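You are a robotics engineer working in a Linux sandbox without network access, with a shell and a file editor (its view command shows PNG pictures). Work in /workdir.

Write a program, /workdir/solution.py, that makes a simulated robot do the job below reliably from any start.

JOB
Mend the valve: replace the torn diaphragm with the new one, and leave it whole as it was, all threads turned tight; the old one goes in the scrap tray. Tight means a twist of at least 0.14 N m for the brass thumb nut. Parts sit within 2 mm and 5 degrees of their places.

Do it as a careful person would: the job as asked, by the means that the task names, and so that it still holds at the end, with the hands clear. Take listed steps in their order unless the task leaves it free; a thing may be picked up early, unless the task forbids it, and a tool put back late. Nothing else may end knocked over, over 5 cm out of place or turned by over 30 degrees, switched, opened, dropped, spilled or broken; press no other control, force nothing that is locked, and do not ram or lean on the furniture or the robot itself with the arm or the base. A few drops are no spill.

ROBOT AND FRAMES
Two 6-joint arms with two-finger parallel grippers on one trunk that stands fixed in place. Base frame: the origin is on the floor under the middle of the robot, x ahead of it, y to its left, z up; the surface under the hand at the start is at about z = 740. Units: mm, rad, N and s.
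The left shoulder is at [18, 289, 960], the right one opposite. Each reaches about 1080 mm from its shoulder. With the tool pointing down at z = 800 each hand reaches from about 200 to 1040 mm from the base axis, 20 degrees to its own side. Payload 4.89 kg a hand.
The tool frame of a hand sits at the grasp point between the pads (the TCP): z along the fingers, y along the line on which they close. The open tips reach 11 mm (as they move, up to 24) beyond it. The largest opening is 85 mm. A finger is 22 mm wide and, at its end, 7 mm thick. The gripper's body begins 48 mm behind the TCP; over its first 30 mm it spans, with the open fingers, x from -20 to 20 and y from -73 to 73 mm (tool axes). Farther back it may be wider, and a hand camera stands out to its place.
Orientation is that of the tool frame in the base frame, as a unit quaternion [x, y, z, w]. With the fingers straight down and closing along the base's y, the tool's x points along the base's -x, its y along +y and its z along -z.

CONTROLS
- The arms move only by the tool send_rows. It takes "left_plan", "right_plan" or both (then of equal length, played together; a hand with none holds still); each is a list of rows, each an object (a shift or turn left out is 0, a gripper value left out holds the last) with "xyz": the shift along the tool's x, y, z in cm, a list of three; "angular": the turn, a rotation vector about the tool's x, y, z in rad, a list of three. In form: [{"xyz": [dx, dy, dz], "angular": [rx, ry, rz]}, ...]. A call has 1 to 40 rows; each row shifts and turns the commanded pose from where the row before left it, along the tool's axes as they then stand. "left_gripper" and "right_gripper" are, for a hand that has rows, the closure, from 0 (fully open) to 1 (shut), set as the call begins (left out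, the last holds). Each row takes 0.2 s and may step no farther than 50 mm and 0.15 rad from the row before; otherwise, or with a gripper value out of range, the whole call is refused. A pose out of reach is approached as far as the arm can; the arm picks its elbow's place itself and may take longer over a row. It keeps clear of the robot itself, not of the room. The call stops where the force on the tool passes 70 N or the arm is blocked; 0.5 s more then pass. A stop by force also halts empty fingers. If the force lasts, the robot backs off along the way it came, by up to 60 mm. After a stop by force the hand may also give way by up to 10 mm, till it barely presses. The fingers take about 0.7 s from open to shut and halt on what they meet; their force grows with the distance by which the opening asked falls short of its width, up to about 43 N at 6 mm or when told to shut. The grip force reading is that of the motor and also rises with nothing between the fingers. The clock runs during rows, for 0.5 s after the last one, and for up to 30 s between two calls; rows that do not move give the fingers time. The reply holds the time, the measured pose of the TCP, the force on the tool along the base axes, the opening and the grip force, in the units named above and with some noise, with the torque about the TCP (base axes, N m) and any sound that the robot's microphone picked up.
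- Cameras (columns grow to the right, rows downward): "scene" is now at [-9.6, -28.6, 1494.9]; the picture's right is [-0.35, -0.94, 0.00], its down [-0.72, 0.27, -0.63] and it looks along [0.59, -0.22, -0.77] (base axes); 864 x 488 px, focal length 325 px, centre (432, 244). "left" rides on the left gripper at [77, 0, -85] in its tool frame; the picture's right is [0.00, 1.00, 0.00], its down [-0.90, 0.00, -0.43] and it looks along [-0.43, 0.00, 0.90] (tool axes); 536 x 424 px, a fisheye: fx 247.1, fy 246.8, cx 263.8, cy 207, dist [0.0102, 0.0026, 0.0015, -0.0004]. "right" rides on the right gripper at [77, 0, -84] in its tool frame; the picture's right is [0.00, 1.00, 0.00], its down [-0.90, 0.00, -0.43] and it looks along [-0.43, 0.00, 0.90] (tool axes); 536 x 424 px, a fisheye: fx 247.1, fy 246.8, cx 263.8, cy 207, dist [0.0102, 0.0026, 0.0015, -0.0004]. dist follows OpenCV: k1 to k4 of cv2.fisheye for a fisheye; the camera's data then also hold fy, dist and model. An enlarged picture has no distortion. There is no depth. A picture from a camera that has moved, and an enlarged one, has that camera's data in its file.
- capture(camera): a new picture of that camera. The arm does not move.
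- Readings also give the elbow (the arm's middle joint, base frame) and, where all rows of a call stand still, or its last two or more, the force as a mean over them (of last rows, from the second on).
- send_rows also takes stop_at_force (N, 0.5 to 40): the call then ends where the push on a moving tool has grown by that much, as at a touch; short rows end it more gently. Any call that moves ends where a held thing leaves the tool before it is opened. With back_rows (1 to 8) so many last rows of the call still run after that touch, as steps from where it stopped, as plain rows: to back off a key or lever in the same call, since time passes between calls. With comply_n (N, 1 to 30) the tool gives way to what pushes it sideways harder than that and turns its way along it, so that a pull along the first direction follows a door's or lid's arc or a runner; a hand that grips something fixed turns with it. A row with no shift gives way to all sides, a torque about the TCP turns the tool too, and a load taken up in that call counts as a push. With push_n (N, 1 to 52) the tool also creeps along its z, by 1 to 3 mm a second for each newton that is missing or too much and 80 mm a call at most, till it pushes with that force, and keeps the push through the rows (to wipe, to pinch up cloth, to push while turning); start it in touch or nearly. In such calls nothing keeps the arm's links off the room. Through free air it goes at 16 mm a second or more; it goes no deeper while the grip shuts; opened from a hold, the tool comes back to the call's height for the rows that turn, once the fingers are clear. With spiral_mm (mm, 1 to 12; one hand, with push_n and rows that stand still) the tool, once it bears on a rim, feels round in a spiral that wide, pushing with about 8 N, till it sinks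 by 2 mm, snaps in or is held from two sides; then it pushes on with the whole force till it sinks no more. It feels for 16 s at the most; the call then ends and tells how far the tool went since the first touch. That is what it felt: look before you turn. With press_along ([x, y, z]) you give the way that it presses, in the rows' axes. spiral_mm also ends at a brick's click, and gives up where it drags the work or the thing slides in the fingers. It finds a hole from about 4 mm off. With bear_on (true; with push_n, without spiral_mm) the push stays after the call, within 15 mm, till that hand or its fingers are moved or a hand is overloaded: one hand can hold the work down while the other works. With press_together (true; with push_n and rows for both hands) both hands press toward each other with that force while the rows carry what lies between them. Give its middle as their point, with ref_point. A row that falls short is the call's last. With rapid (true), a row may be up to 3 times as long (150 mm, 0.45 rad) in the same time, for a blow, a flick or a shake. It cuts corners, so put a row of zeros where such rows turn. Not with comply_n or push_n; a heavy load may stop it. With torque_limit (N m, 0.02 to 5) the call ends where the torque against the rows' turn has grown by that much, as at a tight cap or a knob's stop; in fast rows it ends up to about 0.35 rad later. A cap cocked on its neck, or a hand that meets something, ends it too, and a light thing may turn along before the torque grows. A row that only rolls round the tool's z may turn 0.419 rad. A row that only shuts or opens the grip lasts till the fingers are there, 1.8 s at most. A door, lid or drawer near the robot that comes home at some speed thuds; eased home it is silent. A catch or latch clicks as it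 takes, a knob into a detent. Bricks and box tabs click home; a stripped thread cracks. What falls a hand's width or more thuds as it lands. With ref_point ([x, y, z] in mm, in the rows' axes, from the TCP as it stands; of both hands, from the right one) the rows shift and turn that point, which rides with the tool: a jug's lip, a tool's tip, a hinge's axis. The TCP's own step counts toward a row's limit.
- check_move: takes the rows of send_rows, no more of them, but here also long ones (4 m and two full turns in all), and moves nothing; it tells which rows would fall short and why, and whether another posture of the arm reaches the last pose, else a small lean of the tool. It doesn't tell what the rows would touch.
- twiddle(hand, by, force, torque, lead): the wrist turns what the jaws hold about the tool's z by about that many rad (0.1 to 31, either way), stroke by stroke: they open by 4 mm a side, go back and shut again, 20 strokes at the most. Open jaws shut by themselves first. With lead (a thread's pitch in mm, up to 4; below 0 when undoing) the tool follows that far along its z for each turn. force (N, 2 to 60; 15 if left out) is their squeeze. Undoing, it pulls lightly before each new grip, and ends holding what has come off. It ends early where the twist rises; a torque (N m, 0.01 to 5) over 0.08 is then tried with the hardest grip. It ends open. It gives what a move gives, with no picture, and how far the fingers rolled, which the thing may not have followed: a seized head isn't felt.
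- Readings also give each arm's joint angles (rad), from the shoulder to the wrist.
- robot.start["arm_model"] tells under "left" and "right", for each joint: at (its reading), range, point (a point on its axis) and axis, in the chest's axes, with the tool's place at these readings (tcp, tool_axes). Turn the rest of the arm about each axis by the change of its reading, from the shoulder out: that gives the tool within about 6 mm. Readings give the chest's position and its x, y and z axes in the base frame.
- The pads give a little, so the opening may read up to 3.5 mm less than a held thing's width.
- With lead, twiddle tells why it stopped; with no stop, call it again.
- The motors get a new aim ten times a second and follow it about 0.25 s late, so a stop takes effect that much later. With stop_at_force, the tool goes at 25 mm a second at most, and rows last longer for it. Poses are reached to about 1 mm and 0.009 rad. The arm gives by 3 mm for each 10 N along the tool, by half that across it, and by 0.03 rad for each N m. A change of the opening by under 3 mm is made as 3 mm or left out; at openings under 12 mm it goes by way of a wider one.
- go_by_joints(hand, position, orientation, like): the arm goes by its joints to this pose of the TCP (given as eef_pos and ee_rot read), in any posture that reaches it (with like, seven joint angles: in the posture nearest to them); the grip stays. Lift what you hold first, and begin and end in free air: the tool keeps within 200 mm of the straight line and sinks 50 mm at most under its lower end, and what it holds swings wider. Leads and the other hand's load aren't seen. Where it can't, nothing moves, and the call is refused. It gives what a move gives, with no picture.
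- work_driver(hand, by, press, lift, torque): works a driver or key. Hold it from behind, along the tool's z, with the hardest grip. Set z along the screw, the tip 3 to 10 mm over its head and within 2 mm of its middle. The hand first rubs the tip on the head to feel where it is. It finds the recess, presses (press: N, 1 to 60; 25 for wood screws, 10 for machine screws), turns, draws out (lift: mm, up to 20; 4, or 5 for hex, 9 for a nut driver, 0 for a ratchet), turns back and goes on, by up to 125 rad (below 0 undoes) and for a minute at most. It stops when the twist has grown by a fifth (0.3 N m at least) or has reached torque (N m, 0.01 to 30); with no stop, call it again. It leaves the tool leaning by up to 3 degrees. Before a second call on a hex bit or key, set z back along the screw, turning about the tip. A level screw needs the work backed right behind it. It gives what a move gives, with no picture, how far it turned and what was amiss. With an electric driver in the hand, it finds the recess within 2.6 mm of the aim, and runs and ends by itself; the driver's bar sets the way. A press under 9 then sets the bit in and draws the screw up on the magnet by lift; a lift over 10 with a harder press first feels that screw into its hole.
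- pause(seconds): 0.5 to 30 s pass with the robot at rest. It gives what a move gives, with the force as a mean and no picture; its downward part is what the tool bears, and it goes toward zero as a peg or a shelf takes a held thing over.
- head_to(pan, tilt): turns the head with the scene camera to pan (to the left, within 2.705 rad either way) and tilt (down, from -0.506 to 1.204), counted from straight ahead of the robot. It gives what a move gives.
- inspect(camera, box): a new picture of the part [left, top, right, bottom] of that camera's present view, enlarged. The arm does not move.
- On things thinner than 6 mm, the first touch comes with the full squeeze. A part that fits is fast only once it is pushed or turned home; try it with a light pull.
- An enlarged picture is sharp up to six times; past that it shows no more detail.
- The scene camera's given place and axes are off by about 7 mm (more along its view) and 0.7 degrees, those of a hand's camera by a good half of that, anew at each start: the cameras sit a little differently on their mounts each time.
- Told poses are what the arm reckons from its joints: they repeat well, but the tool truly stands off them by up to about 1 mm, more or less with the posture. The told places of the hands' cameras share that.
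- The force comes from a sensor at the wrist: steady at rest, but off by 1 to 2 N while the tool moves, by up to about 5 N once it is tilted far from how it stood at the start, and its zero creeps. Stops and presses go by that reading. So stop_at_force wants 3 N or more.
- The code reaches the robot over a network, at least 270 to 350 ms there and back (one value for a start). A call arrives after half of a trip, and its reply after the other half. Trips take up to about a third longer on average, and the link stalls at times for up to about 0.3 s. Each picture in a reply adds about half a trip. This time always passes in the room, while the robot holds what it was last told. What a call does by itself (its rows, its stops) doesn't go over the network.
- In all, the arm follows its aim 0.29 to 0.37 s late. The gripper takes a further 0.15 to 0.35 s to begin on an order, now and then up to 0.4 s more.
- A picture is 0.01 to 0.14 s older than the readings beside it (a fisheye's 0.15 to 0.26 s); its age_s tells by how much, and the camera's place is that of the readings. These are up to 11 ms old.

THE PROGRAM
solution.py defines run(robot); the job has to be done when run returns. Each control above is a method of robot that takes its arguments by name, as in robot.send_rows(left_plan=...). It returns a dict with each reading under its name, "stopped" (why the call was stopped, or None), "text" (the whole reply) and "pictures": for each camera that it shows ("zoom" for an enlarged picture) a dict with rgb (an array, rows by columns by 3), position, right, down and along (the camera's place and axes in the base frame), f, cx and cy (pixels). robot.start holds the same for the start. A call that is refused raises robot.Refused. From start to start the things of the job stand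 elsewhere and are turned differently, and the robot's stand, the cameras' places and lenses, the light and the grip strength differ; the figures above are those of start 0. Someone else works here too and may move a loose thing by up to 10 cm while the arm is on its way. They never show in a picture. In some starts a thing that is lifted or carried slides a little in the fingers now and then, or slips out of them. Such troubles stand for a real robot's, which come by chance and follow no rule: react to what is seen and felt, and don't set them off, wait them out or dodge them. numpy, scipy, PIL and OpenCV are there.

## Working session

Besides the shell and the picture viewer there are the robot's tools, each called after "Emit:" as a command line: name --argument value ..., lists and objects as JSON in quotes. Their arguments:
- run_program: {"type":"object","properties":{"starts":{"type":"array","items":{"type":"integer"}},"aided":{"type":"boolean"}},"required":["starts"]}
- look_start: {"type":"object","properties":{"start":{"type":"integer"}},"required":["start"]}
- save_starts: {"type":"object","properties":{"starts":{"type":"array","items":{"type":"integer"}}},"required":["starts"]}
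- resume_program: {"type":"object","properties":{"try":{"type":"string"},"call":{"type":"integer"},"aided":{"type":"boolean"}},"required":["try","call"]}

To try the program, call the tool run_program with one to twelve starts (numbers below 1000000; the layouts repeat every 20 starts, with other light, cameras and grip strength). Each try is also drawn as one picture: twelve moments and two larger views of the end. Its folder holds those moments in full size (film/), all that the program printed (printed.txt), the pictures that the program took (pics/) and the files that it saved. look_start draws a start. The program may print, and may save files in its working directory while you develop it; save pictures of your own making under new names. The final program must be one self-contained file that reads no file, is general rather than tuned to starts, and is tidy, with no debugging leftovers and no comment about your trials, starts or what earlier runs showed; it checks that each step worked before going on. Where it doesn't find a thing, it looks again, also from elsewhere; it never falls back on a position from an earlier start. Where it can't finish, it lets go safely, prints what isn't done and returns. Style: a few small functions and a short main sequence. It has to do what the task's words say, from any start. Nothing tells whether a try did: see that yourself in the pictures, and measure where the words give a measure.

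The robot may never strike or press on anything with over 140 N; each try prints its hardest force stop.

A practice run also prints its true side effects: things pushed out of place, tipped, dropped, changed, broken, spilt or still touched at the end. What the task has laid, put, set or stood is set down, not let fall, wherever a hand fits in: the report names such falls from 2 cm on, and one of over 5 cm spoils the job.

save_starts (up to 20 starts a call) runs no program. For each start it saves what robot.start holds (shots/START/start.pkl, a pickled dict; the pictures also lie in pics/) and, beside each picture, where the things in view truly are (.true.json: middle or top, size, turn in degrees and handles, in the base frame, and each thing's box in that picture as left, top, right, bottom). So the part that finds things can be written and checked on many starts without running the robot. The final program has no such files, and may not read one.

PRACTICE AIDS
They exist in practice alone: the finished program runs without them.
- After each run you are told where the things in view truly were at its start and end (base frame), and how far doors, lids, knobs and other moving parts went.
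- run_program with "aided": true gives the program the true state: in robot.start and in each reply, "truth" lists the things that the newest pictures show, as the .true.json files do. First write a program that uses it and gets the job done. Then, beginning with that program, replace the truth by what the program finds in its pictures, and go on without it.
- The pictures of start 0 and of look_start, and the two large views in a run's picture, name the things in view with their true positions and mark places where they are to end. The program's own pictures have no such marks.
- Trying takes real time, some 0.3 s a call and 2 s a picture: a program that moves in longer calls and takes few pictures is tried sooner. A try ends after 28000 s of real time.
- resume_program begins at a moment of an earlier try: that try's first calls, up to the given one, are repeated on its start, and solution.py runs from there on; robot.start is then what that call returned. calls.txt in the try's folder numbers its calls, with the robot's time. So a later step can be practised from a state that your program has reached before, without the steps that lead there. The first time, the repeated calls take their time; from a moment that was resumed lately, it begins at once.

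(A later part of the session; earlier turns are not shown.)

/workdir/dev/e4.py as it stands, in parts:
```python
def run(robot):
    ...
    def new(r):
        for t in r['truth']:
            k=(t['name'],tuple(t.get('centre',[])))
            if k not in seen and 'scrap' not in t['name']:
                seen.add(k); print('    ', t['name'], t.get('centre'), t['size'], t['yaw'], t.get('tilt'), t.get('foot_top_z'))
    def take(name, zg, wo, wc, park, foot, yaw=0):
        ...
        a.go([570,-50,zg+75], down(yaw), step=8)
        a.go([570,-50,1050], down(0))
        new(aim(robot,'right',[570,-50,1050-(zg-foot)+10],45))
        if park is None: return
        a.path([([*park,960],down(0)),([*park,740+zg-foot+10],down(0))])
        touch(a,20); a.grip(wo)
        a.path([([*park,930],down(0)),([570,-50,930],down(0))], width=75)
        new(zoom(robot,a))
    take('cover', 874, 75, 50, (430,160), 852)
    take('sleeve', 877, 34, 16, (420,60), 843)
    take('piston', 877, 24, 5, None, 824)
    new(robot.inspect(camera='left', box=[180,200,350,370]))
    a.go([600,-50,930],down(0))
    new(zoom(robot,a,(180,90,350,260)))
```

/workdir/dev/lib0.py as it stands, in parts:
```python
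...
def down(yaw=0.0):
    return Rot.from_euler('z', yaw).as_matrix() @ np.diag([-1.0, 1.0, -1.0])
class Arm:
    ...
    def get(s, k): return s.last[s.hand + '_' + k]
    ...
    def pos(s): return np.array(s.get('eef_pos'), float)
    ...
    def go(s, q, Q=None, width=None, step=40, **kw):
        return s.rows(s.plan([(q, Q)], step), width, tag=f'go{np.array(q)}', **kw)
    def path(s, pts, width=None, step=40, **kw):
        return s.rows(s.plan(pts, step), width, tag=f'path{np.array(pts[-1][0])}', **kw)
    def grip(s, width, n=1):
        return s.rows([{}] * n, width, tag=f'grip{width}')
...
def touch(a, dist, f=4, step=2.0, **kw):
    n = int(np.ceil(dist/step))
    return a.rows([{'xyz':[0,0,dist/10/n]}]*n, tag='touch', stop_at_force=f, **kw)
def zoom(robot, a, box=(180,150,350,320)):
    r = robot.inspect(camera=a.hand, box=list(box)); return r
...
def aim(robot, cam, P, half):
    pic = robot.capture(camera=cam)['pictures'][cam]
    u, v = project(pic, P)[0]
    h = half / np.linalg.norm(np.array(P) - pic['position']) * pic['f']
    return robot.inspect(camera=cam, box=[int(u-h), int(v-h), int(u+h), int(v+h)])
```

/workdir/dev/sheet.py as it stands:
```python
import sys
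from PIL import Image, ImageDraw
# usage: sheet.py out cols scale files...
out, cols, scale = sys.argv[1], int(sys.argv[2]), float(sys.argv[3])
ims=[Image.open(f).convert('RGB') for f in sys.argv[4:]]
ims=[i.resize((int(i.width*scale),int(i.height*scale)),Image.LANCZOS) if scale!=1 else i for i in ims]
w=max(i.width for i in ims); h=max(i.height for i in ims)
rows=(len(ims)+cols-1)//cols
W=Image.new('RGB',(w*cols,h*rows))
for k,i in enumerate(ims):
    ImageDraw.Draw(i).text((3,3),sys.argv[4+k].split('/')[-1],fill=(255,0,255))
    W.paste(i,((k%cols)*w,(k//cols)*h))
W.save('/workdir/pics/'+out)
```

Emit:
resume_program --try "runs/005_start0" --call 109 --aided true

```text
start 0: the program ran to its end; ended at 294 s after 35 calls; force stops 0; side effects: dv piston is still touched; picture: runs/007_start0/film.png
truly, at the start (base frame, mm): new diaphragm middle [648.0, 33.0, 747.0], turned 39.0 degrees; guide plate middle [570.0, -50.0, 816.0], turned -90.0 degrees; air cylinder middle [570.0, -56.0, 837.0], turned -90.0 degrees; valve cover middle [570.0, -50.0, 862.0], turned -90.0 degrees; brass thumb nut middle [551.0, -31.0, 879.0], turned -90.0 degrees; brass thumb nut middle [589.0, -69.0, 879.0], turned -90.0 degrees; scrap top [620.0, -350.0, 744.0], turned -90.0 degrees; scrap tray middle [620.0, -350.0, 757.0], turned -90.0 degrees; leaflet middle [826.0, -26.0, 873.0], turned -98.0 degrees
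truly, at the end (base frame, mm): new diaphragm middle [648.0, 33.0, 747.0], turned 39.0 degrees; brass thrust pad middle [570.0, -50.0, 817.0], turned -90.0 degrees; guide plate middle [570.0, -50.0, 816.0], turned -90.0 degrees; air cylinder middle [570.0, -56.0, 837.0], turned -90.0 degrees; valve piston middle [600.0, -50.0, 898.0], turned -84.0 degrees; stroke sleeve middle [422.0, 64.0, 749.0], turned -113.0 degrees; valve cover middle [431.0, 160.0, 750.0], turned -90.0 degrees; brass thumb nut middle [421.0, -30.0, 747.0], turned 158.0 degrees; brass thumb nut middle [537.0, -153.0, 749.0], turned 18.0 degrees; scrap top [620.0, -350.0, 744.0], turned -90.0 degrees; leaflet middle [826.0, -26.0, 873.0], turned -98.0 degrees; scrap tray middle [620.0, -350.0, 757.0], turned -90.0 degrees
0, -0.3] M=[-0.01, -0.03, 0.02] open=34.5 gf=0.0 stop=None pics=[]
grip16 t=266.8 pos=[570.6 -50.4 877.5] rv=[ 0.34 -0.11  0.11] F=[-0.5, -0.3, -0.2] M=[0.03, -0.05, 0.03] open=21.9 gf=35.9 stop=None pics=[]
go[570 -50 952] t=269.7 pos=[569.6 -49.5 951.3] rv=[-0.23  0.11  0.11] F=[-0.5, 0.0, -0.9] M=[-0.01, -0.06, 0.0] open=21.9 gf=36.3 stop=None pics=[]
go[ 570  -50 1050] t=271.2 pos=[ 569.8  -49.4 1049.6] rv=[-0.23  0.   -0.34] F=[-0.3, 0.1, -0.8] M=[-0.03, -0.05, 0.0] open=21.9 gf=36.1 stop=None pics=[]
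     stroke sleeve [569.0, -49.0, 1025.0] [22.0, 22.0, 19.0] -91.0 1 [1015.0, 1034.0]
path[420  60 784] t=275.2 pos=[420.5  60.5 784.2] rv=[ 0.11 -0.23  0.11] F=[-0.6, -0.2, -0.3] M=[0.01, -0.08, 0.02] open=21.6 gf=0.3 stop=None pics=[]
touch t=275.9 pos=[420.6  60.4 784.7] rv=[ 0.11 -0.23  0.11] F=[0.1, 0.0, -0.2] M=[0.0, 0.01, 0.01] open=15.9 gf=0.0 stop=stopped in row 1 (left hand): the held thing left the tool; the commanded pose is now the measured one pics=[]
grip34 t=277.6 pos=[420.4  60.4 784.9] rv=[ 0.11 -0.23  0.11] F=[-0.2, 0.2, -0.5] M=[-0.04, -0.03, 0.01] open=33.9 gf=0.1 stop=None pics=[]
path[570 -50 930] t=280.3 pos=[569.9 -50.5 930.1] rv=[0.34 0.11 0.11] F=[-1.0, 0.5, -0.7] M=[-0.1, -0.13, -0.01] open=74.7 gf=0.1 stop=None pics=[]
     stroke sleeve [422.0, 64.0, 749.0] [22.0, 22.0, 19.0] -113.0 0 [740.0, 759.0]
== piston
go[570 -50 930] t=282.5 pos=[570.6 -49.3 929.7] rv=[-0.46  0.23  0.11] F=[-0.3, 0.1, -0.4] M=[-0.04, -0.03, 0.02] open=24.0 gf=0.1 stop=None pics=[]
go[570 -50 877] t=284.0 pos=[570.3 -50.1 877.3] rv=[-0.11 -0.34 -0.34] F=[-0.6, -0.1, -0.2] M=[0.01, -0.08, 0.03] open=24.0 gf=0.0 stop=None pics=[]
grip5 t=285.7 pos=[570.4 -50.1 877. ] rv=[-0.11 -0.34 -0.34] F=[-0.5, 0.1, -0.1] M=[0.0, -0.06, 0.02] open=12.0 gf=28.4 stop=None pics=[]
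go[570 -50 952] t=288.6 pos=[569.6 -50.8 951.8] rv=[0.11 0.11 0.11] F=[-0.6, -0.2, -1.9] M=[0.03, -0.08, 0.0] open=12.0 gf=28.7 stop=None pics=[]
go[ 570  -50 1050] t=290.1 pos=[ 570.1  -49.6 1050.2] rv=[0.11 0.23 0.11] F=[-0.4, -0.2, -1.2] M=[0.02, -0.04, 0.01] open=12.0 gf=27.8 stop=None pics=[]
     valve piston [569.0, -50.0, 1018.0] [33.0, 33.0, 42.0] -84.0 0 [997.0, 1039.0]
go[600 -50 930] t=293.1 pos=[601.2 -50.3 929.8] rv=[-0.11 -0.46  0.11] F=[-0.7, -0.3, -1.1] M=[0.04, -0.09, 0.01] open=12.0 gf=28.3 stop=None pics=[]
     brass thrust pad [570.0, -50.0, 817.0] [26.0, 26.0, 14.0] -90.0 0 [810.0, 824.0]
     valve piston [600.0, -50.0, 898.0] [33.0, 33.0, 42.0] -84.0 0 [877.0, 919.0]
```

```bash
cd /workdir; R=$(ls -d runs/* | tail -1); cut -c1-60,95-170 $R/printed.txt | grep "==\|^grip\|^touch\|stopped\|^    "; P=$R/pics; python3 dev/sheet.py a.png 4 0.7 $(ls $P/*zoom.png | tail -7)
```

```text
== cover
grip50 t=245.2 pos=[569.6 -49.8 873.9] rv=[-0.11  0.    0.2308, 0.02] open=56.1 gf=38.1 stop=None pics=[]
     new diaphragm [648.0, 33.0, 747.0] [40.0, 40.0, 14.0] 3
     guide plate [570.0, -50.0, 816.0] [56.0, 56.0, 12.0] -9
     air cylinder [570.0, -56.0, 837.0] [67.0, 56.0, 30.0] -
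     valve piston [570.0, -50.0, 845.0] [33.0, 33.0, 42.0] -
     stroke sleeve [570.0, -50.0, 852.0] [22.0, 22.0, 19.0] 
     valve cover [570.0, -50.0, 1038.0] [56.0, 56.0, 20.0] -
     brass thumb nut [421.0, -30.0, 747.0] [22.0, 22.0, 15.0
     brass thumb nut [537.0, -153.0, 749.0] [22.0, 22.0, 15.
     leaflet [826.0, -26.0, 873.0] [420.0, 193.0, 265.0] -98
touch t=256.4 pos=[430.4 159.7 762. ] rv=[0.   0.   0.23] F= 0.02] open=56.1 gf=37.8 stop=stopped in row 7 (left hand): the force on the
grip75 t=257.9 pos=[430.4 159.7 762.1] rv=[-0.11  0.    0.23.02, 0.01] open=75.3 gf=0.0 stop=None pics=[]
     valve cover [431.0, 160.0, 750.0] [56.0, 56.0, 20.0] -9
== sleeve
grip16 t=266.8 pos=[570.6 -50.4 877.5] rv=[ 0.34 -0.11  0.11.05, 0.03] open=21.9 gf=35.9 stop=None pics=[]
     stroke sleeve [569.0, -49.0, 1025.0] [22.0, 22.0, 19.0]
touch t=275.9 pos=[420.6  60.4 784.7] rv=[ 0.11 -0.23  0.11]0.01] open=15.9 gf=0.0 stop=stopped in row 1 (left hand): the held thing lef
grip34 t=277.6 pos=[420.4  60.4 784.9] rv=[ 0.11 -0.23  0.11.03, 0.01] open=33.9 gf=0.1 stop=None pics=[]
     stroke sleeve [422.0, 64.0, 749.0] [22.0, 22.0, 19.0] -
== piston
grip5 t=285.7 pos=[570.4 -50.1 877. ] rv=[-0.11 -0.34 -0.34], 0.02] open=12.0 gf=28.4 stop=None pics=[]
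     valve piston [569.0, -50.0, 1018.0] [33.0, 33.0, 42.0] 
     brass thrust pad [570.0, -50.0, 817.0] [26.0, 26.0, 14.
     valve piston [600.0, -50.0, 898.0] [33.0, 33.0, 42.0] -
```

View /workdir/pics/a.png

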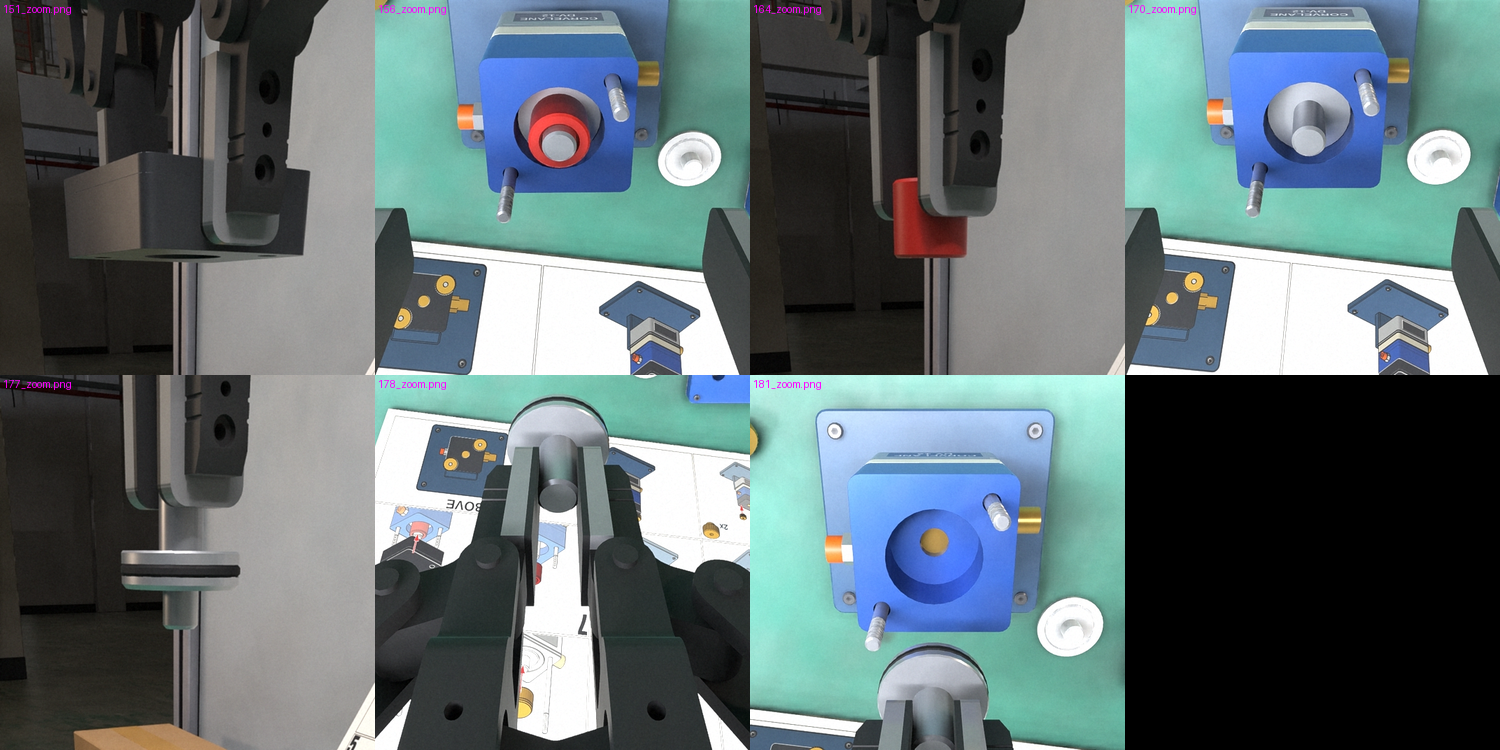

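```bash
cd /workdir; python3 - <<'EOF'
s=open('dev/e4.py').read()
i=s.index("    take('cover'")
s=s[:i]+'''    take('cover', 874, 75, 50, (430,160), 852)
    take('cyl', 846, 75, 50, (420,60), 822, yaw=np.pi/2)
    take('guide', 831.5, 75, 50, (420,-150), 810, yaw=0)
    take('pad', 835, 40, 18, (330,-100), 810, yaw=0)
    a.go([570,-50,930],down(0)); new(zoom(robot,a,(220,180,310,270)))
    new(aim(robot,'right',[570,-50,810],45))
    take('dia', 833, 24, 3, (330,0), 806, yaw=0)
    new(aim(robot,'right',[570,-50,810],45))
'''
open('dev/e5.py','w').write(s)
EOF
cat dev/lib0.py dev/e5.py > solution.py
```

```text
(no output)
```

Emit:
resume_program --try "runs/005_start0" --call 109 --aided true

```text
start 0: the program crashed; ended at 318 s after 44 calls; force stops 1, the hardest at 102 N; side effects: dv pad is still touched; picture: runs/008_start0/film.png
truly, at the start (base frame, mm): new diaphragm middle [648.0, 33.0, 747.0], turned 39.0 degrees; guide plate middle [570.0, -50.0, 816.0], turned -90.0 degrees; air cylinder middle [570.0, -56.0, 837.0], turned -90.0 degrees; valve cover middle [570.0, -50.0, 862.0], turned -90.0 degrees; brass thumb nut middle [551.0, -31.0, 879.0], turned -90.0 degrees; brass thumb nut middle [589.0, -69.0, 879.0], turned -90.0 degrees; scrap top [620.0, -350.0, 744.0], turned -90.0 degrees; scrap tray middle [620.0, -350.0, 757.0], turned -90.0 degrees; leaflet middle [826.0, -26.0, 873.0], turned -98.0 degrees
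truly, at the end (base frame, mm): new diaphragm middle [648.0, 33.0, 747.0], turned 39.0 degrees; brass thrust pad middle [569.0, -49.0, 1030.0], turned -89.0 degrees; guide plate middle [422.0, -149.0, 746.0], turned 169.0 degrees; air cylinder middle [414.0, 60.0, 755.0], turned -180.0 degrees; valve piston middle [419.0, 61.0, 761.0], turned -180.0 degrees; stroke sleeve middle [419.0, 61.0, 768.0], turned -180.0 degrees; valve cover middle [430.0, 161.0, 750.0], turned -90.0 degrees; brass thumb nut middle [421.0, -30.0, 747.0], turned 158.0 degrees; brass thumb nut middle [537.0, -153.0, 749.0], turned 18.0 degrees; torn diaphragm middle [570.0, -50.0, 814.0], turned -90.0 degrees; scrap top [620.0, -350.0, 744.0], turned -90.0 degrees; scrap tray middle [620.0, -350.0, 757.0], turned -90.0 degrees; leaflet middle [826.0, -26.0, 873.0], turned -98.0 degrees
the other arm); the commanded pose is now the measured one pics=[]
touch t=301.1 pos=[ 428.4 -154.6  938.8] rv=[-4.36 -3.44  0.57] F=[-0.4, 1.0, 1.8] M=[-0.07, -0.07, 0.01] open=50.4 gf=0.1 stop=stopped in row 3 (left hand): the force on the tool changed by as much as was asked (hand on the other arm); the commanded pose now lies on the row's line, as far along as the tool got pics=[]
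grip75 t=303.0 pos=[ 428.3 -153.8  938.7] rv=[-4.24 -3.44  0.69] F=[-0.2, -0.1, -0.6] M=[0.0, -0.05, 0.02] open=75.6 gf=0.1 stop=None pics=[]
path[570 -50 930] t=305.2 pos=[570.5 -49.8 929.6] rv=[-0.11  0.46  0.  ] F=[-0.6, -0.8, -0.3] M=[0.1, -0.09, 0.0] open=75.6 gf=0.0 stop=None pics=[]
     guide plate [422.0, -149.0, 746.0] [56.0, 56.0, 12.0] 169.0 180 [740.0, 752.0]
== pad
go[570 -50 930] t=307.3 pos=[570.1 -49.7 930.3] rv=[ 0.23 -0.34  0.  ] F=[-0.4, -0.4, -0.4] M=[0.04, -0.07, 0.01] open=40.5 gf=0.1 stop=None pics=[]
go[570 -50 835] t=309.2 pos=[570.1 -50.7 837.6] rv=[-0.34 -0.23 -0.23] F=[-0.9, 0.1, 6.2] M=[0.07, -0.04, -0.12] open=40.5 gf=0.0 stop=None pics=[]
grip18 t=311.9 pos=[569.9 -50.8 836.4] rv=[-0.11 -0.11 -0.8 ] F=[-1.2, -1.9, 5.1] M=[0.31, 0.12, -0.51] open=26.1 gf=41.9 stop=None pics=[]
go[570 -50 910] t=314.9 pos=[569.8 -49.7 908.9] rv=[0.   0.34 0.69] F=[-0.2, 0.0, -1.4] M=[-0.01, -0.03, 0.01] open=26.1 gf=41.8 stop=None pics=[]
go[ 570  -50 1050] t=316.7 pos=[ 569.6  -49.7 1049.7] rv=[ 0.23 -0.11  0.34] F=[-0.2, -0.2, -1.5] M=[0.02, -0.04, 0.0] open=26.1 gf=42.5 stop=None pics=[]
Traceback (most recent call last):
  File "solution.py", line 98, in run
    take('pad', 835, 40, 18, (330,-100), 810, yaw=0)
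    ~~~~^^^^^^^^^^^^^^^^^^^^^^^^^^^^^^^^^^^^^^^^^^^^
  File "solution.py", line 89, in take
    new(aim(robot,'right',[570,-50,1050-(zg-foot)+10],45))
        ~~~^^^^^^^^^^^^^^^^^^^^^^^^^^^^^^^^^^^^^^^^^^^^^^
  File "solution.py", line 70, in aim
    return robot.inspect(camera=cam, box=[int(u-h), int(v-h), int(u+h), int(v+h)])
           ~~~~~~~~~~~~~^^^^^^^^^^^^^^^^^^^^^^^^^^^^^^^^^^^^^^^^^^^^^^^^^^^^^^^^^^
Refused: -6 is not a number from 0 to 424
```

```bash
cd /workdir; R=$(ls -d runs/* | tail -1); grep "==\|^grip\|^touch\|stopped\|^    " $R/printed.txt | sed 's/rv=\[[^]]*\]//; s/M=\[[^]]*\]//; s/pics=.*//' | cut -c1-170; P=$R/pics; python3 dev/sheet.py a.png 4 0.7 $(ls $P/*zoom.png | tail -11)
```

```text
== cover
grip50 t=245.2 pos=[569.6 -49.8 873.9]  F=[-0.6, 0.4, 0.1]  open=56.1 gf=38.1 stop=None 
     new diaphragm [648.0, 33.0, 747.0] [40.0, 40.0, 14.0] 39.0 0 [740.0, 754.0]
     guide plate [570.0, -50.0, 816.0] [56.0, 56.0, 12.0] -90.0 0 [810.0, 822.0]
     air cylinder [570.0, -56.0, 837.0] [67.0, 56.0, 30.0] -90.0 0 [822.0, 852.0]
     valve piston [570.0, -50.0, 845.0] [33.0, 33.0, 42.0] -90.0 0 [824.0, 866.0]
     stroke sleeve [570.0, -50.0, 852.0] [22.0, 22.0, 19.0] -90.0 0 [843.0, 862.0]
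     valve cover [571.0, -50.0, 1038.0] [56.0, 56.0, 20.0] -90.0 0 [1028.0, 1048.0]
     brass thumb nut [421.0, -30.0, 747.0] [22.0, 22.0, 15.0] 158.0 0 [740.0, 755.0]
     brass thumb nut [537.0, -153.0, 749.0] [22.0, 22.0, 15.0] 18.0 47 [734.0, 765.0]
     leaflet [826.0, -26.0, 873.0] [420.0, 193.0, 265.0] -98.0 0 [740.0, 1005.0]
touch t=256.3 pos=[429.6 160.3 762.1]  F=[0.1, 0.0, 0.3]  open=56.1 gf=37.8 stop=stopped in row 8 (left hand): the force on the tool changed by as much as was asked; the 
grip75 t=257.8 pos=[429.6 160.3 762.1]  F=[-0.2, -0.1, 0.4]  open=75.3 gf=0.0 stop=None 
     valve cover [430.0, 161.0, 750.0] [56.0, 56.0, 20.0] -90.0 0 [740.0, 760.0]
== cyl
grip50 t=269.3 pos=[570.6 -49.2 845.8]  F=[0.3, 0.1, -0.3]  open=56.1 gf=42.0 stop=None 
     brass thrust pad [570.0, -50.0, 817.0] [26.0, 26.0, 14.0] -90.0 0 [810.0, 824.0]
     air cylinder [563.0, -50.0, 1041.0] [67.0, 56.0, 30.0] -180.0 0 [1025.0, 1056.0]
     valve piston [569.0, -50.0, 1046.0] [33.0, 33.0, 42.0] -180.0 0 [1024.0, 1067.0]
     stroke sleeve [569.0, -50.0, 1053.0] [22.0, 22.0, 19.0] -180.0 0 [1044.0, 1063.0]
touch t=281.9 pos=[420.2  60.2 764.4]  F=[-0.2, -0.1, -2.1]  open=56.1 gf=41.9 stop=stopped in row 7 (left hand): the force on the tool changed by as much as was asked; t
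grip75 t=283.4 pos=[420.3  60.2 764.5]  F=[-0.3, -0.4, -0.2]  open=75.6 gf=0.3 stop=None 
     air cylinder [414.0, 60.0, 755.0] [67.0, 56.0, 30.0] -180.0 0 [740.0, 770.0]
     valve piston [419.0, 61.0, 761.0] [33.0, 33.0, 42.0] -180.0 0 [740.0, 782.0]
     stroke sleeve [419.0, 61.0, 768.0] [22.0, 22.0, 19.0] -180.0 0 [759.0, 778.0]
     torn diaphragm [570.0, -50.0, 814.0] [40.0, 40.0, 14.0] -90.0 0 [807.0, 821.0]
== guide
grip50 t=291.4 pos=[570.9 -51.  832.5]  F=[-0.4, 0.1, 0.1]  open=56.1 gf=32.3 stop=None 
     guide plate [570.0, -50.0, 1034.0] [56.0, 56.0, 12.0] -90.0 1 [1027.0, 1040.0]
path[ 420.  -150.   771.5] t=299.6 pos=[ 427.8 -152.7  945.7]  F=[0.0, 5.4, 9.6]  open=58.8 gf=0.0 stop=stopped in row 9 (right hand): the force on the tool passed its li
touch t=301.1 pos=[ 428.4 -154.6  938.8]  F=[-0.4, 1.0, 1.8]  open=50.4 gf=0.1 stop=stopped in row 3 (left hand): the force on the tool changed by as much as was asked (h
grip75 t=303.0 pos=[ 428.3 -153.8  938.7]  F=[-0.2, -0.1, -0.6]  open=75.6 gf=0.1 stop=None 
     guide plate [422.0, -149.0, 746.0] [56.0, 56.0, 12.0] 169.0 180 [740.0, 752.0]
== pad
grip18 t=311.9 pos=[569.9 -50.8 836.4]  F=[-1.2, -1.9, 5.1]  open=26.1 gf=41.9 stop=None 
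    take('pad', 835, 40, 18, (330,-100), 810, yaw=0)
    ~~~~^^^^^^^^^^^^^^^^^^^^^^^^^^^^^^^^^^^^^^^^^^^^
    new(aim(robot,'right',[570,-50,1050-(zg-foot)+10],45))
        ~~~^^^^^^^^^^^^^^^^^^^^^^^^^^^^^^^^^^^^^^^^^^^^^^
    return robot.inspect(camera=cam, box=[int(u-h), int(v-h), int(u+h), int(v+h)])
           ~~~~~~~~~~~~~^^^^^^^^^^^^^^^^^^^^^^^^^^^^^^^^^^^^^^^^^^^^^^^^^^^^^^^^^^
           ~~~~~~~~~~~~^^
```

View /workdir/pics/a.png

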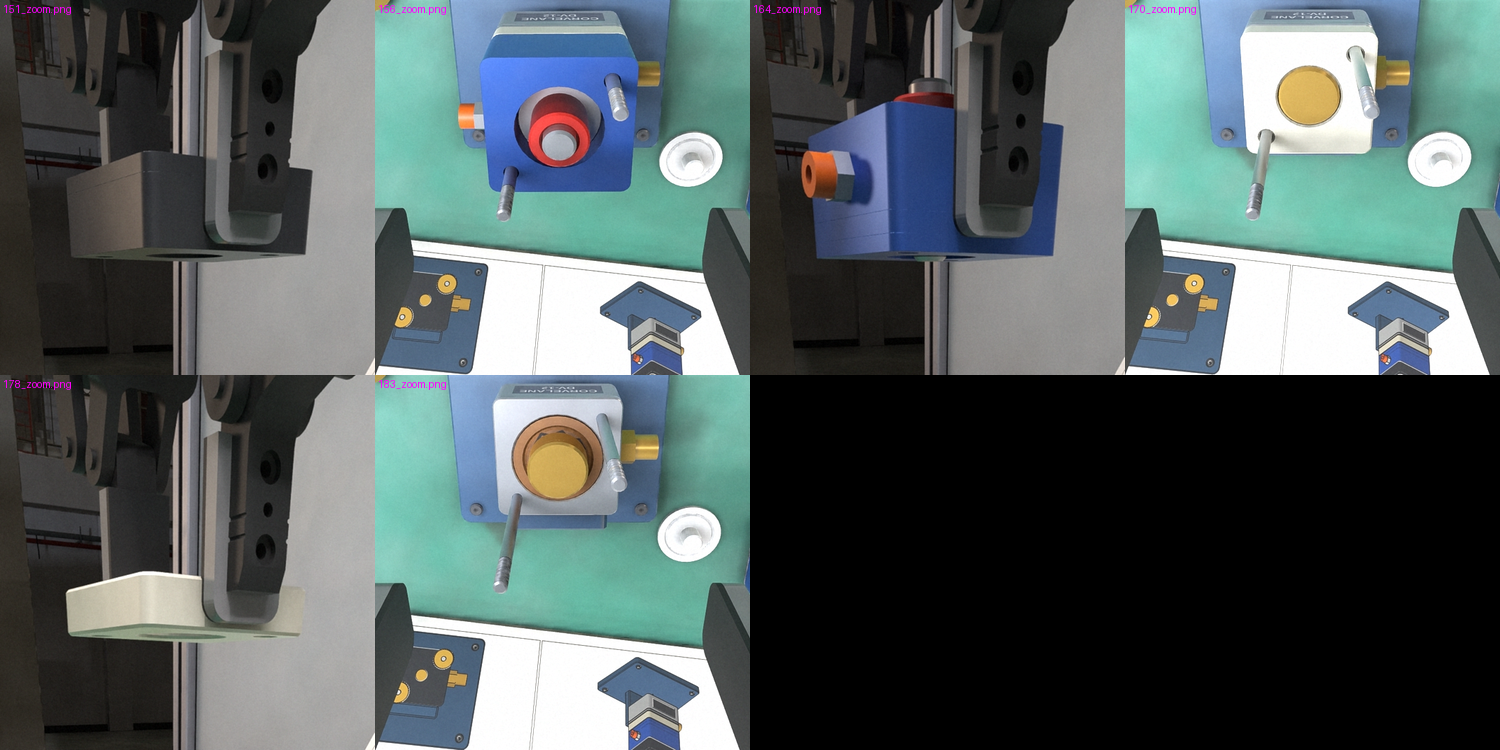

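```bash
cd /workdir; cat > dev/e6.py <<'EOF'
def run(robot):
    a = Arm(robot, 'left')
    a.note = lambda r, tag='': (setattr(a,'last',r), r)[1]
    def dia(r):
        for t in r.get('truth',[]):
            if t['name']=='new diaphragm': return t
    home = np.array([400.,150])
    t = dia(robot.start)
    for k in range(8):
        c = np.array(t['centre'])
        a.path([([*a.pos[:2],930],down(0)),([*c[:2],930],down(0))], width=24)
        t = dia(robot.capture(camera='left')); c2 = np.array(t['centre'])
        if np.linalg.norm(c2-c)>3: print('moved', c, c2)
        if t['tilt']>10: print('tilted', t); return
        c = c2
        a.path([([*c[:2],930],down(0)),([*c[:2],768],down(0))])
        a.grip(0)
        out=[]
        for q in ([*c[:2],930],[*(home+[0,60*(k%2)]),930],[*(home+[0,60*(k%2)]),778]):
            r=a.go(q, down(0), step=25)
            t=dia(r)
            out.append(f"{np.round(np.array(t['centre'])-a.pos)} tilt{t['tilt']} o{a.get('opening')} g{a.get('grip_force')} {(r['stopped'] or '')[:60]} {r['text'].split('head pan')[1].split(chr(10),1)[1][:0]}")
            if 'sound' in r['text'] or r['stopped']: print([l for l in r['text'].split('\n') if not l.startswith(('left','right','chest','head'))], list(r.keys())[-6:])
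        print(k, r['clock'], ' | '.join(out))
        touch(a, 14); a.grip(24)
        t = dia(robot.capture(camera='left'))
        if t is None: print('gone'); return
EOF
cat dev/lib0.py dev/e6.py > solution.py
```

```text
(no output)
```

Emit:
run_program --starts '[0,2,3,5,6,7,9,10]' --aided true

```text
start 0: the program crashed; ended at 9 s after 5 calls; force stops 0; side effects: dv diaphragm is still touched; picture: runs/009_start0/film.png
truly, at the start (base frame, mm): new diaphragm middle [648.0, 33.0, 747.0], turned 39.0 degrees; guide plate middle [570.0, -50.0, 816.0], turned -90.0 degrees; air cylinder middle [570.0, -56.0, 837.0], turned -90.0 degrees; valve cover middle [570.0, -50.0, 862.0], turned -90.0 degrees; brass thumb nut middle [551.0, -31.0, 879.0], turned -90.0 degrees; brass thumb nut middle [589.0, -69.0, 879.0], turned -90.0 degrees; scrap top [620.0, -350.0, 744.0], turned -90.0 degrees; scrap tray middle [620.0, -350.0, 757.0], turned -90.0 degrees; leaflet middle [826.0, -26.0, 873.0], turned -98.0 degrees
truly, at the end (base frame, mm): new diaphragm middle [646.0, 33.0, 909.0], turned 39.0 degrees; guide plate middle [570.0, -50.0, 816.0], turned -90.0 degrees; air cylinder middle [570.0, -56.0, 837.0], turned -90.0 degrees; valve cover middle [570.0, -50.0, 862.0], turned -90.0 degrees; brass thumb nut middle [551.0, -31.0, 879.0], turned -90.0 degrees; brass thumb nut middle [589.0, -69.0, 879.0], turned -90.0 degrees; scrap top [620.0, -350.0, 744.0], turned -90.0 degrees; leaflet middle [826.0, -26.0, 873.0], turned -98.0 degrees; scrap tray middle [620.0, -350.0, 757.0], turned -90.0 degrees
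Traceback (most recent call last):
  File "solution.py", line 92, in run
    out.append(f"{np.round(np.array(t['centre'])-a.pos)} tilt{t['tilt']} o{a.get('opening')} g{a.get('grip_force')} {(r['stopped'] or '')[:60]} {r['text'].split('head pan')[1].split(chr(10),1)[1][:0]}")
                                                                                                                                                 ~~~~~~~~~~~~~~~~~~~~~~~~~~~~~~~~~~~~~~~~~~~~~~~^^^
IndexError: list index out of range

start 2: the program crashed; ended at 9 s after 5 calls; force stops 0; side effects: dv diaphragm is still touched; picture: runs/009_start2/film.png
truly, at the start (base frame, mm): new diaphragm middle [530.0, 147.0, 747.0], turned 53.0 degrees; guide plate middle [620.0, -50.0, 816.0], turned -90.0 degrees; air cylinder middle [620.0, -56.0, 837.0], turned -90.0 degrees; valve cover middle [620.0, -50.0, 862.0], turned -90.0 degrees; brass thumb nut middle [601.0, -31.0, 879.0], turned -90.0 degrees; brass thumb nut middle [639.0, -69.0, 879.0], turned -90.0 degrees; scrap top [670.0, -350.0, 744.0], turned -90.0 degrees; scrap tray middle [670.0, -350.0, 757.0], turned -90.0 degrees
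truly, at the end (base frame, mm): new diaphragm middle [530.0, 147.0, 909.0], turned 53.0 degrees; guide plate middle [620.0, -50.0, 816.0], turned -90.0 degrees; air cylinder middle [620.0, -56.0, 837.0], turned -90.0 degrees; valve cover middle [620.0, -50.0, 862.0], turned -90.0 degrees; brass thumb nut middle [601.0, -31.0, 879.0], turned -90.0 degrees; brass thumb nut middle [639.0, -69.0, 879.0], turned -90.0 degrees; scrap top [670.0, -350.0, 744.0], turned -90.0 degrees; scrap tray middle [670.0, -350.0, 757.0], turned -90.0 degrees; leaflet middle [909.0, 29.0, 873.0], turned -93.0 degrees
Traceback (most recent call last):
  File "solution.py", line 92, in run
    out.append(f"{np.round(np.array(t['centre'])-a.pos)} tilt{t['tilt']} o{a.get('opening')} g{a.get('grip_force')} {(r['stopped'] or '')[:60]} {r['text'].split('head pan')[1].split(chr(10),1)[1][:0]}")
                                                                                                                                                 ~~~~~~~~~~~~~~~~~~~~~~~~~~~~~~~~~~~~~~~~~~~~~~~^^^
IndexError: list index out of range

start 3: the program crashed; ended at 10 s after 5 calls; force stops 0; side effects: dv diaphragm is still touched; picture: runs/009_start3/film.png
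truly, at the start (base frame, mm): new diaphragm middle [639.0, 114.0, 747.0], turned -178.0 degrees; guide plate middle [670.0, 0.0, 816.0], turned -90.0 degrees; air cylinder middle [670.0, -6.0, 837.0], turned -90.0 degrees; valve cover middle [670.0, 0.0, 862.0], turned -90.0 degrees; brass thumb nut middle [651.0, 19.0, 879.0], turned -90.0 degrees; brass thumb nut middle [689.0, -19.0, 879.0], turned -90.0 degrees; scrap top [720.0, -300.0, 744.0], turned -90.0 degrees
truly, at the end (base frame, mm): new diaphragm middle [639.0, 114.0, 909.0], turned -178.0 degrees; guide plate middle [670.0, 0.0, 816.0], turned -90.0 degrees; air cylinder middle [670.0, -6.0, 837.0], turned -90.0 degrees; valve cover middle [670.0, 0.0, 862.0], turned -90.0 degrees; brass thumb nut middle [651.0, 19.0, 879.0], turned -90.0 degrees; brass thumb nut middle [689.0, -19.0, 879.0], turned -90.0 degrees; scrap top [720.0, -300.0, 744.0], turned -90.0 degrees; leaflet middle [927.0, -71.0, 873.0], turned -92.0 degrees
Traceback (most recent call last):
  File "solution.py", line 92, in run
    out.append(f"{np.round(np.array(t['centre'])-a.pos)} tilt{t['tilt']} o{a.get('opening')} g{a.get('grip_force')} {(r['stopped'] or '')[:60]} {r['text'].split('head pan')[1].split(chr(10),1)[1][:0]}")
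                                                                                                                                                 ~~~~~~~~~~~~~~~~~~~~~~~~~~~~~~~~~~~~~~~~~~~~~~~^^^
IndexError: list index out of range

start 5: the program crashed; ended at 10 s after 5 calls; force stops 0; side effects: dv diaphragm is still touched; picture: runs/009_start5/film.png
truly, at the start (base frame, mm): new diaphragm middle [672.0, 147.0, 747.0], turned -167.0 degrees; guide plate middle [670.0, 0.0, 816.0], turned -90.0 degrees; air cylinder middle [670.0, -6.0, 837.0], turned -90.0 degrees; valve cover middle [670.0, 0.0, 862.0], turned -90.0 degrees; brass thumb nut middle [651.0, 19.0, 879.0], turned -90.0 degrees; brass thumb nut middle [689.0, -19.0, 879.0], turned -90.0 degrees; scrap top [720.0, -300.0, 744.0], turned -90.0 degrees
truly, at the end (base frame, mm): new diaphragm middle [670.0, 147.0, 910.0], turned -167.0 degrees; guide plate middle [670.0, 0.0, 816.0], turned -90.0 degrees; air cylinder middle [670.0, -6.0, 837.0], turned -90.0 degrees; valve cover middle [670.0, 0.0, 862.0], turned -90.0 degrees; brass thumb nut middle [651.0, 19.0, 879.0], turned -90.0 degrees; brass thumb nut middle [689.0, -19.0, 879.0], turned -90.0 degrees; scrap top [720.0, -300.0, 744.0], turned -90.0 degrees; leaflet middle [926.0, 58.0, 873.0], turned -90.0 degrees
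Traceback (most recent call last):
  File "solution.py", line 92, in run
    out.append(f"{np.round(np.array(t['centre'])-a.pos)} tilt{t['tilt']} o{a.get('opening')} g{a.get('grip_force')} {(r['stopped'] or '')[:60]} {r['text'].split('head pan')[1].split(chr(10),1)[1][:0]}")
                                                                                                                                                 ~~~~~~~~~~~~~~~~~~~~~~~~~~~~~~~~~~~~~~~~~~~~~~~^^^
IndexError: list index out of range

start 6: the program crashed; ended at 10 s after 5 calls; force stops 0; side effects: dv diaphragm is still touched; picture: runs/009_start6/film.png
truly, at the start (base frame, mm): new diaphragm middle [561.0, 128.0, 747.0], turned -44.0 degrees; guide plate middle [670.0, 100.0, 816.0], turned -90.0 degrees; air cylinder middle [670.0, 94.0, 837.0], turned -90.0 degrees; valve cover middle [670.0, 100.0, 862.0], turned -90.0 degrees; brass thumb nut middle [651.0, 119.0, 879.0], turned -90.0 degrees; brass thumb nut middle [689.0, 81.0, 879.0], turned -90.0 degrees; scrap top [720.0, -200.0, 744.0], turned -90.0 degrees; scrap tray middle [720.0, -200.0, 757.0], turned -90.0 degrees
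truly, at the end (base frame, mm): new diaphragm middle [561.0, 128.0, 910.0], turned -44.0 degrees; guide plate middle [670.0, 100.0, 816.0], turned -90.0 degrees; air cylinder middle [670.0, 94.0, 837.0], turned -90.0 degrees; valve cover middle [670.0, 100.0, 862.0], turned -90.0 degrees; brass thumb nut middle [651.0, 119.0, 879.0], turned -90.0 degrees; brass thumb nut middle [689.0, 81.0, 879.0], turned -90.0 degrees; scrap top [720.0, -200.0, 744.0], turned -90.0 degrees; scrap tray middle [720.0, -200.0, 757.0], turned -90.0 degrees; leaflet middle [970.0, 33.0, 873.0], turned -87.0 degrees
Traceback (most recent call last):
  File "solution.py", line 92, in run
    out.append(f"{np.round(np.array(t['centre'])-a.pos)} tilt{t['tilt']} o{a.get('opening')} g{a.get('grip_force')} {(r['stopped'] or '')[:60]} {r['text'].split('head pan')[1].split(chr(10),1)[1][:0]}")
                                                                                                                                                 ~~~~~~~~~~~~~~~~~~~~~~~~~~~~~~~~~~~~~~~~~~~~~~~^^^
IndexError: list index out of range

start 7: the program crashed; ended at 9 s after 5 calls; force stops 0; side effects: dv diaphragm is still touched; picture: runs/009_start7/film.png
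truly, at the start (base frame, mm): new diaphragm middle [694.0, 118.0, 747.0], turned 27.0 degrees; guide plate middle [720.0, -50.0, 816.0], turned -90.0 degrees; air cylinder middle [720.0, -56.0, 837.0], turned -90.0 degrees; valve cover middle [720.0, -50.0, 862.0], turned -90.0 degrees; brass thumb nut middle [701.0, -31.0, 879.0], turned -90.0 degrees; brass thumb nut middle [739.0, -69.0, 879.0], turned -90.0 degrees; scrap top [770.0, -350.0, 744.0], turned -90.0 degrees; scrap tray middle [770.0, -350.0, 757.0], turned -90.0 degrees
truly, at the end (base frame, mm): new diaphragm middle [694.0, 117.0, 910.0], turned 27.0 degrees; guide plate middle [720.0, -50.0, 816.0], turned -90.0 degrees; air cylinder middle [720.0, -56.0, 837.0], turned -90.0 degrees; valve cover middle [720.0, -50.0, 862.0], turned -90.0 degrees; brass thumb nut middle [701.0, -31.0, 879.0], turned -90.0 degrees; brass thumb nut middle [739.0, -69.0, 879.0], turned -90.0 degrees; scrap top [770.0, -350.0, 744.0], turned -90.0 degrees; leaflet middle [959.0, 49.0, 873.0], turned -87.0 degrees; scrap tray middle [770.0, -350.0, 757.0], turned -90.0 degrees
Traceback (most recent call last):
  File "solution.py", line 92, in run
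    out.append(f"{np.round(np.array(t['centre'])-a.pos)} tilt{t['tilt']} o{a.get('opening')} g{a.get('grip_force')} {(r['stopped'] or '')[:60]} {r['text'].split('head pan')[1].split(chr(10),1)[1][:0]}")
                                                                                                                                                 ~~~~~~~~~~~~~~~~~~~~~~~~~~~~~~~~~~~~~~~~~~~~~~~^^^
IndexError: list index out of range

start 9: the program crashed; ended at 9 s after 5 calls; force stops 0; side effects: dv diaphragm is still touched; picture: runs/009_start9/film.png
truly, at the start (base frame, mm): new diaphragm middle [672.0, 185.0, 747.0], turned -120.0 degrees; guide plate middle [720.0, 50.0, 816.0], turned -90.0 degrees; air cylinder middle [720.0, 44.0, 837.0], turned -90.0 degrees; valve cover middle [720.0, 50.0, 862.0], turned -90.0 degrees; brass thumb nut middle [701.0, 69.0, 879.0], turned -90.0 degrees; brass thumb nut middle [739.0, 31.0, 879.0], turned -90.0 degrees; scrap top [770.0, -250.0, 744.0], turned -90.0 degrees; scrap tray middle [770.0, -250.0, 757.0], turned -90.0 degrees
truly, at the end (base frame, mm): new diaphragm middle [673.0, 185.0, 909.0], turned -120.0 degrees; guide plate middle [720.0, 50.0, 816.0], turned -90.0 degrees; air cylinder middle [720.0, 44.0, 837.0], turned -90.0 degrees; valve cover middle [720.0, 50.0, 862.0], turned -90.0 degrees; brass thumb nut middle [701.0, 69.0, 879.0], turned -90.0 degrees; brass thumb nut middle [739.0, 31.0, 879.0], turned -90.0 degrees; scrap top [770.0, -250.0, 744.0], turned -90.0 degrees; leaflet middle [958.0, 169.0, 873.0], turned -96.0 degrees; scrap tray middle [770.0, -250.0, 757.0], turned -90.0 degrees
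Traceback (most recent call last):
  File "solution.py", line 92, in run
    out.append(f"{np.round(np.array(t['centre'])-a.pos)} tilt{t['tilt']} o{a.get('opening')} g{a.get('grip_force')} {(r['stopped'] or '')[:60]} {r['text'].split('head pan')[1].split(chr(10),1)[1][:0]}")
                                                                                                                                                 ~~~~~~~~~~~~~~~~~~~~~~~~~~~~~~~~~~~~~~~~~~~~~~~^^^
IndexError: list index out of range

start 10: the program crashed; ended at 10 s after 5 calls; force stops 0; side effects: dv diaphragm is still touched; picture: runs/009_start10/film.png
truly, at the start (base frame, mm): new diaphragm middle [572.0, 175.0, 747.0], turned 154.0 degrees; guide plate middle [670.0, 50.0, 816.0], turned -90.0 degrees; air cylinder middle [670.0, 44.0, 837.0], turned -90.0 degrees; valve cover middle [670.0, 50.0, 862.0], turned -90.0 degrees; brass thumb nut middle [651.0, 69.0, 879.0], turned -90.0 degrees; brass thumb nut middle [689.0, 31.0, 879.0], turned -90.0 degrees; scrap top [720.0, -250.0, 744.0], turned -90.0 degrees; scrap tray middle [720.0, -250.0, 757.0], turned -90.0 degrees
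truly, at the end (base frame, mm): new diaphragm middle [572.0, 175.0, 909.0], turned 153.0 degrees; guide plate middle [670.0, 50.0, 816.0], turned -90.0 degrees; air cylinder middle [670.0, 44.0, 837.0], turned -90.0 degrees; valve cover middle [670.0, 50.0, 862.0], turned -90.0 degrees; brass thumb nut middle [651.0, 69.0, 879.0], turned -90.0 degrees; brass thumb nut middle [689.0, 31.0, 879.0], turned -90.0 degrees; scrap top [720.0, -250.0, 744.0], turned -90.0 degrees; leaflet middle [946.0, 168.0, 873.0], turned -101.0 degrees; scrap tray middle [720.0, -250.0, 757.0], turned -90.0 degrees
Traceback (most recent call last):
  File "solution.py", line 92, in run
    out.append(f"{np.round(np.array(t['centre'])-a.pos)} tilt{t['tilt']} o{a.get('opening')} g{a.get('grip_force')} {(r['stopped'] or '')[:60]} {r['text'].split('head pan')[1].split(chr(10),1)[1][:0]}")
                                                                                                                                                 ~~~~~~~~~~~~~~~~~~~~~~~~~~~~~~~~~~~~~~~~~~~~~~~^^^
IndexError: list index out of range
```

```bash
cd /workdir; python3 - <<'EOF'
s=open('dev/e6.py').read()
s=s.replace(""" {r['text'].split('head pan')[1].split(chr(10),1)[1][:0]}""","")
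s=s.replace("""            out.append(f"{np.round(np.array(t['centre'])-a.pos)} tilt{t['tilt']}""","""            t=t or {'centre':[0,0,0],'tilt':-1}
            out.append(f"{np.round(np.array(t['centre'])-a.pos)} tilt{t['tilt']}""")
s=s.replace("if t is None: print('gone'); return\n","if t is None: print('gone'); return\n    print('\\n'*600)\n")
s=s.replace("print('tilted', t); return","print('tilted', t, '\\n'*600); return")
open('dev/e6.py','w').write(s)
EOF
cat dev/lib0.py dev/e6.py > solution.py; python3 -m py_compile solution.py
```

```text
(no output)
```

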